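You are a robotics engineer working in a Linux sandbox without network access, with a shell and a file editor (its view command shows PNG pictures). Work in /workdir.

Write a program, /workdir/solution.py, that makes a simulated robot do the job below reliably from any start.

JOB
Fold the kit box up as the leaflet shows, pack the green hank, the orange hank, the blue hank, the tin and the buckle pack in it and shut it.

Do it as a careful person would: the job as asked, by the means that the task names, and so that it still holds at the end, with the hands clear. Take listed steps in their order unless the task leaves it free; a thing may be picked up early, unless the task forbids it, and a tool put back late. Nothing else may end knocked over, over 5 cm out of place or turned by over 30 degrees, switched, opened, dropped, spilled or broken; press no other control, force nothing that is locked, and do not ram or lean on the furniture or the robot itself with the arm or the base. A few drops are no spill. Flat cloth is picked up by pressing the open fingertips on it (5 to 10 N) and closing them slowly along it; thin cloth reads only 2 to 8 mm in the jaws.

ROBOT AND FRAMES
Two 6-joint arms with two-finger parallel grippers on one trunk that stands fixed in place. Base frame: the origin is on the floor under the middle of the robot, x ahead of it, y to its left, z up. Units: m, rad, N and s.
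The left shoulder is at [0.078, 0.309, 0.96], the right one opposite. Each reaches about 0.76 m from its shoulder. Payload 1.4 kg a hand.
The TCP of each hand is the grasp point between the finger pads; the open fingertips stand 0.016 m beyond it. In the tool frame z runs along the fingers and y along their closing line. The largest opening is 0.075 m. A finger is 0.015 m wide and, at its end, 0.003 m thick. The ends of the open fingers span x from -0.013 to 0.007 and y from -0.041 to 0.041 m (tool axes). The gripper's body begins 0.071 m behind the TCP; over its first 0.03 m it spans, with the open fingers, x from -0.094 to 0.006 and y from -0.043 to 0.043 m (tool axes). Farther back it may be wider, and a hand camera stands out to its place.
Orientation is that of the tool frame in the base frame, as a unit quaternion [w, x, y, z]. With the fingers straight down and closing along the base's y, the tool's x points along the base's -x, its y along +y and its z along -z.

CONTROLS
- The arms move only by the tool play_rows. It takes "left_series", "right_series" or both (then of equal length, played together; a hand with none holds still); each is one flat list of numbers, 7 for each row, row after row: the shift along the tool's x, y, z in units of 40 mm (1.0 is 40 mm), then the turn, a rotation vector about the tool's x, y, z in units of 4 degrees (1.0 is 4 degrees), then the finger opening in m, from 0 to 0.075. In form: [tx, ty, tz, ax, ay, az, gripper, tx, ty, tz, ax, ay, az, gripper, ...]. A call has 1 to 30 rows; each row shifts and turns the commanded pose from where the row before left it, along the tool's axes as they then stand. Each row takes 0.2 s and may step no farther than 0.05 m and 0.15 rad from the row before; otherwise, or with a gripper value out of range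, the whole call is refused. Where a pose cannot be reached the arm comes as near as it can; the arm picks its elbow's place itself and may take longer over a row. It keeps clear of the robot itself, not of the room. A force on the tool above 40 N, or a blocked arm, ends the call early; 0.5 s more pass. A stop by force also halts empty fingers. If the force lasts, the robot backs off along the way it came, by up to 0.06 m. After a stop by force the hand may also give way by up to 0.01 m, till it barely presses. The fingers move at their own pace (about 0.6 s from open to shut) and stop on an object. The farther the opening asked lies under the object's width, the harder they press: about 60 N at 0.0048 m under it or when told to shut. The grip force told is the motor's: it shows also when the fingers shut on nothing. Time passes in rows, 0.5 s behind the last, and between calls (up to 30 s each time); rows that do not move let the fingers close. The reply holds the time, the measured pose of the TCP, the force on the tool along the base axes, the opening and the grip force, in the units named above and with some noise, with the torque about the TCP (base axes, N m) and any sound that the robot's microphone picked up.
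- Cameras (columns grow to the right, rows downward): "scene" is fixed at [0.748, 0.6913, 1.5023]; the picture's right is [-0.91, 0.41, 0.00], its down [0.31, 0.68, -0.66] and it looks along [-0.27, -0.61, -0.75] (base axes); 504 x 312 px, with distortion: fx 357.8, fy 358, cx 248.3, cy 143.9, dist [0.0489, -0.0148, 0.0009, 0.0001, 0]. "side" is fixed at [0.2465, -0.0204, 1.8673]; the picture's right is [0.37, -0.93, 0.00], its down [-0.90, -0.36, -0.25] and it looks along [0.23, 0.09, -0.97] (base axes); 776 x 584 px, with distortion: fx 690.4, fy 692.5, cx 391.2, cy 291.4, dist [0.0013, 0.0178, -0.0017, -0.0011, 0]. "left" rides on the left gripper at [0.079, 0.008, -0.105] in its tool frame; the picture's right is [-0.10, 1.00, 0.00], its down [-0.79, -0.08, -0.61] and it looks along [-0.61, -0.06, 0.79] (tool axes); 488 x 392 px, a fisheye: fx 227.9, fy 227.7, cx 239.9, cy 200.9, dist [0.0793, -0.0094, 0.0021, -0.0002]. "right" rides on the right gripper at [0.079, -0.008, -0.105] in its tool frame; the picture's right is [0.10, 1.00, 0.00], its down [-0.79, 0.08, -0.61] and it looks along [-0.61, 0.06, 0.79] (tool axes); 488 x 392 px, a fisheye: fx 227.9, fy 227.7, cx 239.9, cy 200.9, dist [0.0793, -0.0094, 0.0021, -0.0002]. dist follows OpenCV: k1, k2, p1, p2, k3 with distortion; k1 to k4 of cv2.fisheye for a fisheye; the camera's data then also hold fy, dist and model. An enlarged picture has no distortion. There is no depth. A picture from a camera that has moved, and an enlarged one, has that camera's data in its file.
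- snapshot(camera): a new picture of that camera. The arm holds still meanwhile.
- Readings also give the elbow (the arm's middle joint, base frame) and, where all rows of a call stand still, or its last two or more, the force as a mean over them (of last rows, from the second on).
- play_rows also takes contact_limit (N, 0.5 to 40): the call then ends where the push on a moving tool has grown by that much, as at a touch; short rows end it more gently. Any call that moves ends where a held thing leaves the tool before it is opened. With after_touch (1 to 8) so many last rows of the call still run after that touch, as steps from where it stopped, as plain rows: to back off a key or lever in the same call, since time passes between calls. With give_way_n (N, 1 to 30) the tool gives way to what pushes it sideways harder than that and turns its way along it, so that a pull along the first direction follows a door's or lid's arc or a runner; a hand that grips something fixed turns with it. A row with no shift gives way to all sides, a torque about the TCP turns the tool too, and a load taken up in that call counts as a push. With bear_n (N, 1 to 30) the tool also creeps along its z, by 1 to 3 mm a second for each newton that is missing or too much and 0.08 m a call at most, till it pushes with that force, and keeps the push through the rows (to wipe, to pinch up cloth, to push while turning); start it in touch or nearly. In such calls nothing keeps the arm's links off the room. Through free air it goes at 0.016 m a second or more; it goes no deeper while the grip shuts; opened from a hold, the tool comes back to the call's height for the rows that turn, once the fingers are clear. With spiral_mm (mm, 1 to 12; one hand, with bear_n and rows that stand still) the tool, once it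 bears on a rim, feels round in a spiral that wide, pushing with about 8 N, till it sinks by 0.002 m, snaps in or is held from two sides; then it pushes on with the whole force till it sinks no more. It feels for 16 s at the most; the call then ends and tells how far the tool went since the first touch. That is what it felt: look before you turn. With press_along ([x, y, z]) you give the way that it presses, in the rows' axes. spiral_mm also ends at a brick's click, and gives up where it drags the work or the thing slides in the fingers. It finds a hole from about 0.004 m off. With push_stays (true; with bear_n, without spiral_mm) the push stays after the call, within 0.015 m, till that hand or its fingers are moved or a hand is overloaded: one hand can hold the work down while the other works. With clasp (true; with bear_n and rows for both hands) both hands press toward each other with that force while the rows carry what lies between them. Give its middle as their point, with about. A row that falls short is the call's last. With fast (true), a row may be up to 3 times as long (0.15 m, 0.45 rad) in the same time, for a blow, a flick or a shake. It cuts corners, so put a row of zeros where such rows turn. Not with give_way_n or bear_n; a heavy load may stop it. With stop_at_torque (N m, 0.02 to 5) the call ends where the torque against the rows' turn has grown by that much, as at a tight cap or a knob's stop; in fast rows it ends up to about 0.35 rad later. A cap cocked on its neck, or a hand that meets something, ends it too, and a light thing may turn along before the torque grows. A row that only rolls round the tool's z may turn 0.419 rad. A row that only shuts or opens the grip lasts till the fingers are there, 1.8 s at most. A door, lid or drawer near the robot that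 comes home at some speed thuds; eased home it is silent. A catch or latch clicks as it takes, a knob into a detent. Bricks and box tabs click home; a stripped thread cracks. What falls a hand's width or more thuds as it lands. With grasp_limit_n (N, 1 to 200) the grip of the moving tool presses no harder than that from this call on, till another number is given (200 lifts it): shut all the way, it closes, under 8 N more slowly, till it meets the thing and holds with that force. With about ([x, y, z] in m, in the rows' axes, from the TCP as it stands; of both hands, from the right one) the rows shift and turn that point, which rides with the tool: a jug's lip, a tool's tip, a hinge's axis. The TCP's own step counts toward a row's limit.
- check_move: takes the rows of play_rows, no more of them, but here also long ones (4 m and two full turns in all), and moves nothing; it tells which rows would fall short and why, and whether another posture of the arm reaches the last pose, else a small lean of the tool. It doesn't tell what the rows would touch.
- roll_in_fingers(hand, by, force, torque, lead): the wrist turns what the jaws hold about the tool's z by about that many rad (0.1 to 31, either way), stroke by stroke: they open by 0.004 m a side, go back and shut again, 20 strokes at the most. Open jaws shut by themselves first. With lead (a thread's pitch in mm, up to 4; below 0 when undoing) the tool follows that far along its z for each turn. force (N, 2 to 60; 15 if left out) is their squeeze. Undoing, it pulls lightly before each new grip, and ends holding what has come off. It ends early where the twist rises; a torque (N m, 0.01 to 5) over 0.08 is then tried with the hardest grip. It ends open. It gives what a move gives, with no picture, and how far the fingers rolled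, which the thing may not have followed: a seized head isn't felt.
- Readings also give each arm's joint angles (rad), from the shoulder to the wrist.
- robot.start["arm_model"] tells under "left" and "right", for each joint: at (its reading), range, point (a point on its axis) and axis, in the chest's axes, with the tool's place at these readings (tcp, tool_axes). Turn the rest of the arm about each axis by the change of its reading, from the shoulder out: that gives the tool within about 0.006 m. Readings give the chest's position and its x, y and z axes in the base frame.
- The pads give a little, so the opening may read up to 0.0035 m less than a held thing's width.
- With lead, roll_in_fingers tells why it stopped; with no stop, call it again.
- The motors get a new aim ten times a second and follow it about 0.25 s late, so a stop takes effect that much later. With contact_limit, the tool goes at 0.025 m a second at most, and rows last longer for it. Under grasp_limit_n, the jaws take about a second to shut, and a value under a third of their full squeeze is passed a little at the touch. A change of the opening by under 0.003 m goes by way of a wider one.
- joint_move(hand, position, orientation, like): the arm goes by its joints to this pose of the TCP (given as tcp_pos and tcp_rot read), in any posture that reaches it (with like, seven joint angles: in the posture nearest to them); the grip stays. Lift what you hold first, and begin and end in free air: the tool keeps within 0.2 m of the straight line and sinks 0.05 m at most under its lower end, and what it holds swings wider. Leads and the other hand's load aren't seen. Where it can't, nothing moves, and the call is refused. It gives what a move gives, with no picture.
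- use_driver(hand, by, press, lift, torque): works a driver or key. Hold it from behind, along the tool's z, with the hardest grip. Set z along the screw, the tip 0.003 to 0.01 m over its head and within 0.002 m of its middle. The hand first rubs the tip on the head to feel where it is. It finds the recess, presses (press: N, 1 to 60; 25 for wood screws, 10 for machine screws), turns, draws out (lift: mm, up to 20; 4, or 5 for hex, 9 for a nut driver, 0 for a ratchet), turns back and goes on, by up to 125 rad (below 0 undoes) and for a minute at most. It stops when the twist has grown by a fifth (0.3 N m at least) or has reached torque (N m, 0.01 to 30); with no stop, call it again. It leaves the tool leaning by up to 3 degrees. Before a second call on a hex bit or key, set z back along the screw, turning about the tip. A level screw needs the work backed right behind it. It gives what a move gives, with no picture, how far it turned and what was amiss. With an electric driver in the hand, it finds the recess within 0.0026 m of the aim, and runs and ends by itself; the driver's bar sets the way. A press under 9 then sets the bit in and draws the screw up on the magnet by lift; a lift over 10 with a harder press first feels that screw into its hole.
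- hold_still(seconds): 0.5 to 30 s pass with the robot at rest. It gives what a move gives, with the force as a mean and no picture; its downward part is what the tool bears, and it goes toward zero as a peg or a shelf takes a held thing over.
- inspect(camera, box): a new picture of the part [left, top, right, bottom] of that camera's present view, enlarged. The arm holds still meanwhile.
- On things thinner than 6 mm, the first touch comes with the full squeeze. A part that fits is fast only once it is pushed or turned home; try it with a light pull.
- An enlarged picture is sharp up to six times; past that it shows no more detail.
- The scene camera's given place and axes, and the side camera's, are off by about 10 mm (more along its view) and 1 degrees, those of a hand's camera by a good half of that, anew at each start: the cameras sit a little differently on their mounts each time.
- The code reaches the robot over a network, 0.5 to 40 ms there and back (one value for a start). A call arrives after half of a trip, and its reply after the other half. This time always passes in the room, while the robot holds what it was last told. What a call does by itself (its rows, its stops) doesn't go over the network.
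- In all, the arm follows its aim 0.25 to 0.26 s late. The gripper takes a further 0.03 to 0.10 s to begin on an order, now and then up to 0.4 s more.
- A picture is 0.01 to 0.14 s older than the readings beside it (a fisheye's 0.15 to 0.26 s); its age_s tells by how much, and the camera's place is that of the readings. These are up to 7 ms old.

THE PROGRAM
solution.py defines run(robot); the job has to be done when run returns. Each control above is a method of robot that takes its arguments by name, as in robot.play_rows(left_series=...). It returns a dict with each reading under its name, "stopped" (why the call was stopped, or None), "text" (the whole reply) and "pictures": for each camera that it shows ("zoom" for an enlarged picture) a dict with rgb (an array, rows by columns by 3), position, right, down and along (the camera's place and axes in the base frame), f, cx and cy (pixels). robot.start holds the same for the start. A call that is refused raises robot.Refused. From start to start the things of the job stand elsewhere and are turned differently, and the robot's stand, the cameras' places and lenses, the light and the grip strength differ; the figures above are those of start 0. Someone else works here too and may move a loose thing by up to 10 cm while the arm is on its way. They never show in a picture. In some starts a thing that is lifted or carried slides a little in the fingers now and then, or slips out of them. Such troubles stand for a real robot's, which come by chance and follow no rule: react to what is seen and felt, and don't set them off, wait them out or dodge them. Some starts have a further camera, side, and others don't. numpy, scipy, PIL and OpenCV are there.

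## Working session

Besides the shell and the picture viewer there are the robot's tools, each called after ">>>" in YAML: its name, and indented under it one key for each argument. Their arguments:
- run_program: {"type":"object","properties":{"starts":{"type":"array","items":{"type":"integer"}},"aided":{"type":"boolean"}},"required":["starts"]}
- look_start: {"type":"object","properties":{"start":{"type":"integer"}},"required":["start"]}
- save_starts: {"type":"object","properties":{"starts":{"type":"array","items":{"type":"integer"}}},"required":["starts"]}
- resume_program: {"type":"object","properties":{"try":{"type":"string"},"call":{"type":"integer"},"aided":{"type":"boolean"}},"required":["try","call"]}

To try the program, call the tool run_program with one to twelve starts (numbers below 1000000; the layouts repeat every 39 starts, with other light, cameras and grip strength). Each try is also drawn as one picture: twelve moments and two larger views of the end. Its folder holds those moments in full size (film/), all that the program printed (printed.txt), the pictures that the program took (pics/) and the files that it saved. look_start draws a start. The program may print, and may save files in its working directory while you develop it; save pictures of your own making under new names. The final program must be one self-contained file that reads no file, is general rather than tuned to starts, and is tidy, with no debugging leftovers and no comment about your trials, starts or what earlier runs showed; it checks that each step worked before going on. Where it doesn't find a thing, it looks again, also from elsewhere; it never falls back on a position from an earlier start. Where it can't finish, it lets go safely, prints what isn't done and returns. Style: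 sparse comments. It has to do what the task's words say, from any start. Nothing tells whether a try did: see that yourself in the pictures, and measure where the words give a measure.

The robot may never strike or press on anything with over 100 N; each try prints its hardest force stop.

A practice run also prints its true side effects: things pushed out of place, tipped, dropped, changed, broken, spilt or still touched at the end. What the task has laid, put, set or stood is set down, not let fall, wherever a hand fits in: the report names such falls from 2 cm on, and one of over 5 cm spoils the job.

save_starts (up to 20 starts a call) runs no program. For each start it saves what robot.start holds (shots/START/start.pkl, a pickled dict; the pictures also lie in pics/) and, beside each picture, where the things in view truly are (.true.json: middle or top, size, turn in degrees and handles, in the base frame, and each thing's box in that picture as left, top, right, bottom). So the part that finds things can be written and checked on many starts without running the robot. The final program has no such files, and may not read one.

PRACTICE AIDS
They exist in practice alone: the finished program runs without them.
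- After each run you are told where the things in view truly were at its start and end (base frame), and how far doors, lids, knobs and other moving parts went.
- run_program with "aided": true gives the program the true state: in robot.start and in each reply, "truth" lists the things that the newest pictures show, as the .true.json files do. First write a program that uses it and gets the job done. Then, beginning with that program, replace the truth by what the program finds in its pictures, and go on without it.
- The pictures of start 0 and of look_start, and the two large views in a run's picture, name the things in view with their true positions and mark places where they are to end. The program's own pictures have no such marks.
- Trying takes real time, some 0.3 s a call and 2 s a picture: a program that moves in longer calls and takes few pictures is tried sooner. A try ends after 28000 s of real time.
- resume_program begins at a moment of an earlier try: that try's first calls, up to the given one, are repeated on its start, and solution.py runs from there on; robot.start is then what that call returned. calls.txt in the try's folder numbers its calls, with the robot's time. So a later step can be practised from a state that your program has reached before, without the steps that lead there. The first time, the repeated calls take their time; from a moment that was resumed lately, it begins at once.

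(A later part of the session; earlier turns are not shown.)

```bash
cd /workdir; wc -l src/*.py; ls dev
```

```text
   196 src/a_geometry.py
   111 src/b_box.py
   361 src/c_world.py
   177 src/c_x_scene.py
   284 src/d_rig.py
   727 src/f_fold.py
   482 src/g_job.py
  2338 total
__pycache__
base.py
cl.py
core.py
d1.py
dry.py
ears.py
ed.py
exp.py
fake.py
fullrun.py
h.py
last.py
ld.py
lg.sh
lib.py
mock.py
model.py
off.py
scenes.pkl
sides.py
sm.py
sv.py
t1.py
t2.py
t3.py
t4.py
t5.py
t6.py
t7.py
top.py
vb.py
```

```bash
cd /workdir; cat src/g_job.py
```

```text
# Views of the table for the left hand, mirrored for the right: place, turn inward, pitch and roll.
SURVEY = [((0.33, 0.32, 0.98), 0, 0, 0), ((0.41, 0.28, 1.0), 10, 38, 0), ((0.38, 0.2, 0.98), 40, 8, 0)]
SECOND_SURVEY = [((0.27, 0.3, 0.93), -20, 0, 0), ((0.44, 0.3, 0.96), -15, 22, 0), ((0.36, 0.16, 1.0), 10, 20, 0)]
CLOSE_VIEWS = [((0.46, 0.17, 0.86), 0, 28, 17), ((0.42, 0.16, 0.84), 75, 6, -17)]
# Where the things go in the box (mm), their length along its y.
SLOTS = {"tin": [(60, -32)], "buckle pack": [(60, 29)]}
LEAST_HELD = 0.012
TIN_LAST = sorted(THINGS, key=lambda name: name == "tin")
HANK_SLOTS = [(-66, 0), (-26, 0), (14, 0)]


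def lump(name, place, floor=0.0):
    return turn(EZ, place.yaw), np.r_[place.xy, TABLE + floor + THINGS[name][2] / 2], THINGS[name] / 2


class Job(Folder):
    def __init__(self, robot):
        super().__init__(robot)
        self.leaflet, self.home, self.barred, self.tight = [], None, [], False
        self.things, self.packed, self.stocked = {}, {}, False

    def tour(self, stations, shift=np.zeros(3)):
        """Pictures from both hands at these stations."""
        views = []
        for place, yaw, pitch, roll in stations:
            goals = {h: Key(np.array(place) * [1, s, 1] + shift,
                            turn(EZ, -s * yaw) @ expm(rad([s * roll, -pitch, 0])) @ DOWN, OPEN)
                     for h, s in zip(HANDS, (1, -1))}
            with suppress(Trouble):
                self.go(goals)
            views += [self.view(h) for h in HANDS]
        return views

    def cameras(self, views):
        return [self.world.camera(view)[0] for view in views]

    def locate_box(self, views, yaws):
        """Finds the box anywhere on the table; tells whether the pictures bear it out."""
        world, results = self.world, []
        places = find_card(self.cameras(views), world.angles(), yaws)
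        turned = [place for place in places if abs(wrap(rad(place.yaw - places[0].yaw))) > 2]
        start = world.x, world.P
        for place in places[:1] + turned[:1]:
            world.x, world.P = start[0].copy(), start[1].copy()
            world.put([*place.xy, rad(place.yaw)], 0.02, 4)
            results.append((np.mean([world.fit(view) for view in views]), world.x, world.P))
        matched, *state = max(results, key=lambda result: result[0])
        world.x, world.P = state if matched > 0.55 else start
        self.seen(views[-1], matched)
        return matched > 0.55

    def survey(self):
        views = []
        for stations in (SURVEY, SECOND_SURVEY):
            new = self.tour(stations)
            for view in new:
                self.world.see_fingertips(view)
            views += new
            if self.locate_box(views, range(0, 360, 4)):
                break
        else:
            raise Trouble("the box was not found")
        cameras = self.cameras(views)
        self.table = find_table(cameras, self.world.places())
        foot = find_leaflet(cameras, self.table, self.world.places())
        self.leaflet = [board(foot)] if foot.score > 0.25 else []
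        (_, right), (_, left) = self.table
        self.furniture = self.leaflet + [(np.eye(3), np.array([0.5, y, 0]), np.array([1, 0.5, height])) for y, height in
                                         ((right - 0.5, 2), (left + 0.51, TABLE + 0.15), (left + 0.58, TABLE + 0.3))]
        for name in TIN_LAST:
            self.spot(name, cameras)
        self.home = self.best_place()
        log("table", self.table.ravel(), "leaflet", foot.xy, foot.yaw, "home", self.home, [(n[:4], round(float(p.score), 2), *p.xy.round(3).tolist()) for n, p in self.things.items()])

    def floor(self, xy):
        """The height of the card, if any, that a thing at this place lies on."""
        places = {name: place for name, place in self.world.places().items() if name in ("base", "back wall", "lid")}
        return max(0, 1 - cast(places, np.r_[xy, TABLE + 1], np.r_[xy, TABLE][None])[1][0])

    def spot(self, name, cameras, near=None, floors=(0,)):
        """Looks for a thing near a place or all over the table, and notes where it lies."""
        bounds = self.table + [(0, 0.02), (0, -0.02)] if near is None else near[:2] + np.array([[-0.15], [0.15]])
        hiding = self.leaflet + [block for other_name, block in self.loose.items() if name == "tin" != other_name]
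        places = [(find_thing(cameras, name, bounds, hiding, floor), floor) for floor in floors]
        place = max((place._replace(score=place.score - 10 * max(0, abs(self.floor(place.xy) - floor) - 0.01))
                     for place, floor in places), key=lambda place: place.score)
        log("spot", name, round(float(place.score), 2), place.xy, place.yaw)
        expected = near is not None and norm(place.xy - near[:2]) < 0.015
        if place.score < (0.58 if name == "tin" else 0.45) - 0.12 * expected:
            return False
        if name in self.things:
            place = place._replace(yaw=place.yaw + 180 * round((self.things[name].yaw - place.yaw) / 180))
        self.things[name], self.loose[name] = place, lump(name, place, self.floor(place.xy))
        return True

    def best_place(self):
        """Where the box is best worked on: in reach of both arms, on the table and clear of the rest."""
        now = self.world.place()
        straight = np.pi * round(now[2] / np.pi)
        outline = np.vstack([RINGS[name] @ R.T + t for name, (R, t) in fold(self.world.angles()).items()])
        inset, margin = (0.08, 0.012) if self.tight else (0.112, 0.03)

        def gap(blocks, places):
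            return gaps(blocks, np.array([outline @ expm(EZ * yaw).T + (x, y, TABLE) for x, y, yaw in places]), 0)

        def awkward(place):
            miss = (place - [0.41, -0.04 * np.cos(straight), straight]) / [0.03, 0.05, rad(10)]
            tried = sum((abs(place - barred) < (0.014, 0.05, rad(8))).all() for barred in self.barred)
            inward = max(0, self.table[0, 0] + inset - place[0]) / 0.002
            return miss @ miss + inward + max(0, place[0] - 0.415) / 0.008 + 5 * tried

        best = np.inf, now
        grid = itertools.product(np.arange(0.33, 0.465, 0.005), np.arange(-0.12, 0.125, 0.02), rad(np.arange(-12, 13, 3)))
        for place in sorted(np.array(list(grid)) + [0, 0, straight], key=awkward):
            if awkward(place) > best[0]:
                break
            cost = awkward(place) + max(0, margin - gap(self.leaflet, [place])[0]) / 0.001
            if cost < best[0]:
                near = gap(self.loose.values(), np.linspace(now, place, 6)[1:])
                cost += max(0, 0.005 - near.min()) / 0.006 + max(0, 0.035 - near[-1]) / 0.025
                best = min(best, (cost, place), key=lambda entry: entry[0])
        return best[1]

    def handles(self):
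        """The ways to pinch a standing wall, each with its cost."""
        def side(name, y, flip, lean):
            (R, t), s = self.world.places()[name], np.sign(PANELS[name].pivot[0])
            tool = self.world.frame()[0] @ turn(EX, lean) @ axes(-EZ, flip * EX)
            return fingertip(R @ mm([s * 133, y, 1.5]) + t, tool, 0.04)

        def inner(x, flip, lean, slope):
            return self.lift_keys(x, flip, lean, slope)[1]._replace(width=np.interp(slope, (52, 64), (0.06, OPEN)))

        found = [(abs(y) / 100 + abs(lean) / 40, partial(side, name, y, flip, lean))
                 for name in SIDES if self.angle(name) > 65
                 for y in (0, -35, 35) for flip in (1, -1) for lean in (0, -20, 20)]
        if self.angle("front wall") < 15 and self.angle("wall top") + self.angle("inner wall") > 22:
            found += [(0.5 + abs(x) / 100 + abs(lean) / 40 + slope / 100, partial(inner, x, flip, lean, slope))
                      for x in (0, -45, 45) for flip in (1, -1) for lean in (0, -15, 15, -28, 28) for slope in (52, 64)]
        return found

    def slide_keys(self, handle, goal):
        (R, t), grip, keys = self.world.frame(), handle(), []
        for place in np.linspace(self.world.place(), goal, 4):
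            B, b = self.world.frame(place)
            keys.append(Key(B @ R.T @ (grip.p - t) + b, B @ R.T @ grip.R, 0.0))
        last = keys[-1]._replace(width=grip.width)
        return [backed(grip, 0.055), grip, *keys, last, backed(last, 0.055)]

    def slide(self):
        """Pinches a standing wall and slides the box by it to its working place."""
        now = self.world.place()
        plans = [Plan(cost + 4 * (1 - share), hand, partial(self.slide_keys, handle, now + share * (self.home - now)))
                 for cost, handle in self.handles() for hand in HANDS for share in (1, 0.5)]
        plan = self.choose(plans, self.obstacles(), "a wall to move the box by")
        hand = plan.hand
        log("slide", hand, plan.cost, plan.keys.args[0].args, plan.keys.args[1])
        self.go({hand: plan.keys()[0], other(hand): self.parked(other(hand))})
        self.check(hand)
        keys, (R, t) = plan.keys(), self.world.frame()
        with self.touching(hand):
            self.move(hand, keys[1:3], 0.08, rest=4, grasp_limit_n=40)
            if self.opening(hand) > 0.001:
                p, A = self.pose(hand)
                self.move(hand, keys[3:6], 0.08, 0.3, rest=1)
                self.settle(hand, 0.004)
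                self.trace("slid", hand)
                q, B = self.pose(hand)
                spin = logm(B @ A.T)[2]
                self.world.put([*(q + expm(EZ * spin) @ (t - p))[:2], self.world.place()[2] + spin], 0.008, 3)
                self.move(hand, [keys[6], *keys[6:]], 0.1, rest=2)
            else:
                self.shunned += self.chosen
                self.move(hand, [keys[1], keys[1], keys[0]], 0.1, rest=2)
        for name in (*FRONT[1:], *SIDES):
            self.world.unsettle(name, 4 if self.angle(name) > 3 else 0)
        self.look(hand)
        self.trace("placed", hand)

    def off_place(self):
        """How far the box is from its working place; 1 is near enough."""
        return (abs(self.world.place() - self.home) / (0.009, 0.025, rad(4))).max()

    def centre(self, slack):
        if self.off_place() > slack and self.handles():
            self.lift_hands()
            for _ in range(3):
                self.slide()
                if self.off_place() <= 1:
                    break

    def lift_hands(self):
        for hand in HANDS:
            if self.push[hand].any():
                self.let_go(hand)

    def leave(self):
        self.free_hands()
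        with suppress(Trouble):
            self.go({hand: self.parked(hand) for hand in HANDS})

    def recover(self):
        """Frees both hands and finds the box anew."""
        self.free_hands()
        self.laden.clear()
        for name, angle in self.world.angles().items():
            self.world.unsettle(name, 8 if angle > 5 else 2)
        yaws = deg(self.world.place()[2]) + np.arange(-60, 61, 4)
        if not any(self.locate_box(self.tour(stations), yaws) for stations in (SURVEY[::2], SECOND_SURVEY)):
            raise Lost("the box was not found again")

    def achieve(self, what, done, act, tries, slack=2.5):
        """Repeats a step until the box shows that it is done."""
        self.shunned, self.barred = [], []
        for _ in range(tries):
            if done():
                return
            before, self.chosen = np.array(list(self.world.angles().values())), []
            try:
                self.centre(slack)
                act()
            except Moved:
                continue
            except OutOfReach as why:
                log("TROUBLE", what, why)
                if self.off_place() <= 1:
                    self.tight = not self.tight
                    self.barred.append(self.world.place())
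                self.home, slack = self.best_place(), 1
            except Trouble as why:
                log("TROUBLE", what, why)
                self.recover()
            if (list(self.world.angles().values()) - before).max() < 8:
                self.shunned += self.chosen
        if not done():
            raise Trouble(f"could not {what}")

    def calibrate(self):
        x, y, yaw = self.world.place()
        for view in self.tour(CLOSE_VIEWS, np.array([min(0, x - 0.41), y + 0.07 * np.cos(yaw), 0])):
            self.world.see_fingertips(view)
            self.seen(view, self.world.fit(view))

    def raise_wall(self, name, enough, goal):
        """Lifts a flat wall until it can be pushed, and folds it so far over that it springs back to its place."""
        folds = []

        def act():
            if self.angle(name) < 20:
                return self.lift_edge(name)
            last = folds[-1] + np.clip((enough + 3 - self.angle(name)) / 0.6, 3, 14) if folds else goal
            felt = self.overfold(name, min(last, goal + 4 if name in SIDES else 176), 25, name in SIDES)
            folds.append(max(felt, goal - 4) if name in SIDES else last)

        self.achieve(f"raise the {name}", lambda: self.angle(name) > enough - 2 * max(0, len(folds) - 1), act, 12, 1.7)
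        self.trace("KEEP " + name, None)

    def fold_ear(self, name):
        self.achieve(f"fold the {name} in", lambda: self.angle(name) > 86,
                     lambda: (self.twist_ear if self.angle(name) < 18 else self.sweep_ear)(name), 8)
        self.trace("KEEP " + name, None)

    def bend_inner_wall(self):
        self.calibrate()
        self.achieve("bend the inner wall", lambda: self.angle("wall top") + self.angle("inner wall") > 26,
                     partial(self.lift_edge, "wall top"), 9, np.inf)
        self.trace("KEEP bent", None)

    def raise_sides(self):
        for name in SIDES[::-1 if np.cos(self.home[2]) > 0 else 1]:
            self.raise_wall(name, 85, 151)

    def fold_ears(self):
        for name in EARS:
            self.fold_ear(name)

    def close_front(self):
        nudged = set()

        def act():
            # An ear of a side that leans out stands in the way of the inner wall.
            leaning = [name for name in SIDES if self.angle(name) < 85 and name not in nudged]
            if leaning:
                self.overfold(leaning[0], 100, 3)
                nudged.add(leaning[0])
            elif self.angle("front wall") < 24:
                self.lift_front()
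                self.trace("KEEP lifted", None)
            else:
                self.roll_front()
                nudged.clear()

        self.clicked = False
        self.achieve("close the front wall", lambda: self.clicked and self.angle("front wall") > 80, act, 12)
        self.trace("KEEP tray", None)

    def fold_lid(self):
        for name in WINGS:
            self.raise_wall(name, 89, 172)
        self.raise_wall("flap", 41, 92)
        self.achieve("raise the lid", lambda: self.angle("back wall") + self.angle("lid") > 13, self.raise_lid, 4, 1.7)
        self.trace("KEEP raised", None)

    def grip_key(self, name, point, yaw, flip, pitch, shift, skew=0, roll=0):
        """The open fingers down to the floor on both sides of a thing that lies at this point."""
        R = turn(EZ, yaw + skew) @ turn(EX, roll) @ turn(EY, pitch) @ axes(-EZ, flip * EY)
        width = min(OPEN, THINGS[name][1] + 0.026 + abs(skew) / 3000)
        return fingertip(point + turn(EZ, yaw) @ [shift, 0, 0.002 + width / 2 * abs(np.sin(rad(roll)))], R, width)

    def pick_keys(self, name, spin, *style):
        place = self.things[name]
        grip = self.grip_key(name, np.r_[place.xy, TABLE + self.floor(place.xy)], place.yaw + spin, *style)
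        return [raised(grip, 0.12), grip, backed(grip, 0.06), raised(grip, 0.06)]

    def put_keys(self, name, slot, spin, *style):
        grip = self.grip_key(name, self.at(*slot, 2), deg(self.world.place()[2]) + spin, *style)
        grip = grip._replace(width=THINGS[name][1] + 0.011)
        return [raised(grip, 0.09), grip]

    def pick_plans(self, name):
        tin, hank = name == "tin", "hank" in name
        for style in itertools.product(range(0, 180, 30) if tin else (0,), (1, -1), (0, -15, 15, -28, 28, -40, 40),
                                       (0, -0.018, 0.018) if hank else (0,), (0,) if tin else (0, -15, 15, -30, 30),
                                       (0, -12, 12, -24, 24)):
            pitch, shift, skew, roll = style[2:]
            cost = abs(pitch) / 30 + abs(shift) / 0.02 + (skew / 20) ** 2 + (roll / 13) ** 2
            yield from (Plan(cost, hand, partial(self.pick_keys, name, *style)) for hand in HANDS)

    def best_put(self, name, hand, flip, pitch, shift):
        """The best way to set down a thing that is held so; the hand may stand a little straighter than it did."""
        hank, taken = "hank" in name, [slot for other_name, slot in self.packed.items() if other_name != name]
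        puts = [Plan(i / 10 + abs(np.cos(rad(spin))) / 2 + abs(turned) / 12 + eased / (8 if hank else 16), hand,
                     partial(self.put_keys, name, slot, spin + turned, flip, pitch - np.sign(pitch) * eased, shift))
                for i, slot in enumerate(SLOTS.get(name, HANK_SLOTS)) if slot not in taken
                for spin in range(90, 450, 180 if hank else 90)
                for turned in ((0, -8, 8) if hank else (0, -20, 20)) for eased in (0, 12, 24)[:3 - hank] if eased <= abs(pitch)]
        return next(self.ranked(puts, self.blocks("base", *SIDES, *EARS)), (None,))[0]

    def pack_plans(self, name):
        """The best way to pick a thing up that lets the same hand set it down in a free slot."""
        places, best, best_put = self.world.places(), (np.inf, None, None), cache(partial(self.best_put, name))
        others = [block for other_name, block in self.loose.items() if other_name != name]
        walls = others + slabs({n: place for n, place in places.items() if n not in ("base", "back wall", "lid")})
        for pick, _ in self.ranked(self.pick_plans(name), [TABLE_TOP, *others, *slabs(places)]):
            if pick.cost > best[0]:
                break
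            grip, put = pick.keys()[1], best_put(pick.hand, *pick.keys.args[2:5])
            fingers = hand_spheres(grip.width)[-FINGERS:]
            crowding = max(0, 0.006 - gaps(walls, (grip.p + fingers[:, :3] @ grip.R.T)[None], fingers[:, 3])[0])
            if put:
                best = min(best, (pick.cost + put.cost + crowding / 0.004, pick, put), key=lambda entry: entry[0])
        if best[1] is None:
            raise OutOfReach(f"no way to reach the {name}")
        return self.adopt(best[1]), best[2]

    def search(self, name):
        views = []
        for stations in (SURVEY, SECOND_SURVEY):
            views += self.tour(stations)
            self.look(views[-1]["hand"], views[-1])
            if self.spot(name, self.cameras(views), None, (0, 0.025, 0.05)):
                return
        self.forget(name)
        raise Trouble(f"the {name} was not found")

    def forget(self, name):
        self.things.pop(name, None)
        self.loose.pop(name, None)

    def in_tray(self, name, slack):
        """Whether a thing lies in the tray, clear of where the wings and the flap come down."""
        (R, t), (B, middle, half) = self.world.frame(), self.loose[name]
        reach = half[:2] if name == "tin" else abs((R.T @ B)[:2, :2]) @ half[:2]
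        log("in tray", name, (R.T @ (middle - t) * 1000).round(), reach * 1000)
        return (abs((R.T @ (middle - t))[:2] - mm([0, 3])) + reach < mm([94, 71]) + slack).all()

    def set_down(self, hand, key):
        held = key._replace(width=0.0)
        self.move(hand, [raised(held, 0.04)], 0.1, rest=1)
        self.settle(hand, 0.003)
        self.move(hand, landing(held, 3), 0.08, rest=2)
        self.trace("down", hand)
        self.move(hand, [key, key, key, raised(key, 0.03), raised(key, 0.11)], 0.1, rest=2)
        self.laden.discard(hand)

    def pick_up(self, name, pick):
        """Looks at a thing from above, grips and lifts it; gives the key of the grip."""
        hand, before = pick.hand, self.things[name]
        goals = {hand: pick.keys()[0], other(hand): self.parked(other(hand))}
        self.go(goals)
        if not self.spot(name, self.cameras([self.view(hand)]), before.xy, {0, round(self.floor(before.xy), 2)}):
            self.search(name)
            self.go(goals)
        if norm(self.things[name].xy - before.xy) > 0.02 or abs(self.things[name].yaw - before.yaw) > 20:
            raise Moved(f"the {name} has moved")
        _, grip, above, lifted = pick.keys()
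        self.move(hand, [above, backed(grip, 0.028)], rest=1)
        self.settle(hand, 0.003)
        self.move(hand, landing(grip, 1.5), 0.08, rest=1)
        self.move(hand, [grip._replace(width=0.0)], rest=6, grasp_limit_n=22)
        self.trace("grip", hand)
        if not LEAST_HELD < self.opening(hand) < THINGS[name][1] + 0.01:
            self.move(hand, [grip, grip, grip, above], rest=2)
            raise Moved(f"the {name} was missed")
        self.forget(name)
        self.laden.add(hand)
        self.move(hand, [lifted._replace(width=0.0)], 0.1)
        return grip

    def fetch(self, name):
        """Takes a thing to a free slot, or back to where it lay if that fails."""
        if name not in self.things:
            self.search(name)
        pick, put = self.pack_plans(name)
        hand = pick.hand
        log("pack", name, hand, round(pick.cost, 2), pick.keys.args[1:], round(put.cost, 2), put.keys.args[1:])
        grip = self.pick_up(name, pick)
        try:
            self.go({hand: put.keys()[0]._replace(width=0.0)}, 1)
            self.check(hand)
        except Trouble:
            if self.opening(hand) > LEAST_HELD:
                self.go({hand: raised(grip, 0.06)._replace(width=0.0)}, 1)
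                self.set_down(hand, grip)
            raise
        self.trace("carried", hand)
        self.set_down(hand, put.keys()[1])
        self.world.loosen(0.004, 1.5)
        self.packed[name] = put.keys.args[1]
        self.trace("KEEP " + name, None)

    def take_stock(self, tries):
        """Looks into the tray; what does not lie well in it counts as not packed."""
        views = []
        for hand in sorted(HANDS, key=lambda hand: norm(self.pose(hand)[0] - self.at(0, 0, 0))):
            self.go({hand: self.overlook(hand, 0, 160), other(hand): self.parked(other(hand))})
            views.append(self.look(hand))
            good = [name for name in TIN_LAST if self.spot(name, self.cameras(views), self.at(0, 0, 0), (CARD,))
                    and self.in_tray(name, 0.002 * tries[name])]
            if len(good) == len(THINGS):
                break
        for name in good:
            self.forget(name)
        self.packed = {name: self.packed[name] for name in good}
        self.stocked = len(good) == len(THINGS)

    def pack(self):
        tries = dict.fromkeys(THINGS, -1)

        def act():
            missing = [name for name in THINGS if name not in self.packed]
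            if not missing:
                return self.take_stock(tries)
            name = min(missing, key=lambda name: (tries[name] + 1) // 2)
            tries[name] += 1
            self.fetch(name)

        self.lift_hands()
        self.achieve("pack the things", lambda: self.stocked, act, 24, 3)
        self.trace("KEEP packed", None)

    def shut(self):
        self.achieve("shut the lid", lambda: self.angle("back wall") + self.angle("lid") > 171, self.shut_lid, 5, 1.7)


def run(robot):
    job = Job(robot)
    steps = [("find the box", job.survey), ("bend the inner wall", job.bend_inner_wall),
             ("raise the sides", job.raise_sides), ("fold the ears in", job.fold_ears),
             ("close the front wall", job.close_front), ("fold the wings and the flap", job.fold_lid),
             ("pack the things", job.pack), ("shut the lid", job.shut)]
    for i, (_, step) in enumerate(steps):
        try:
            step()
        except Trouble as why:
            print(f"Not done: {', '.join(what for what, _ in steps[i:])} ({why}).")
            break
    else:
        print("The box is folded, packed and shut.")
    job.leave()
```

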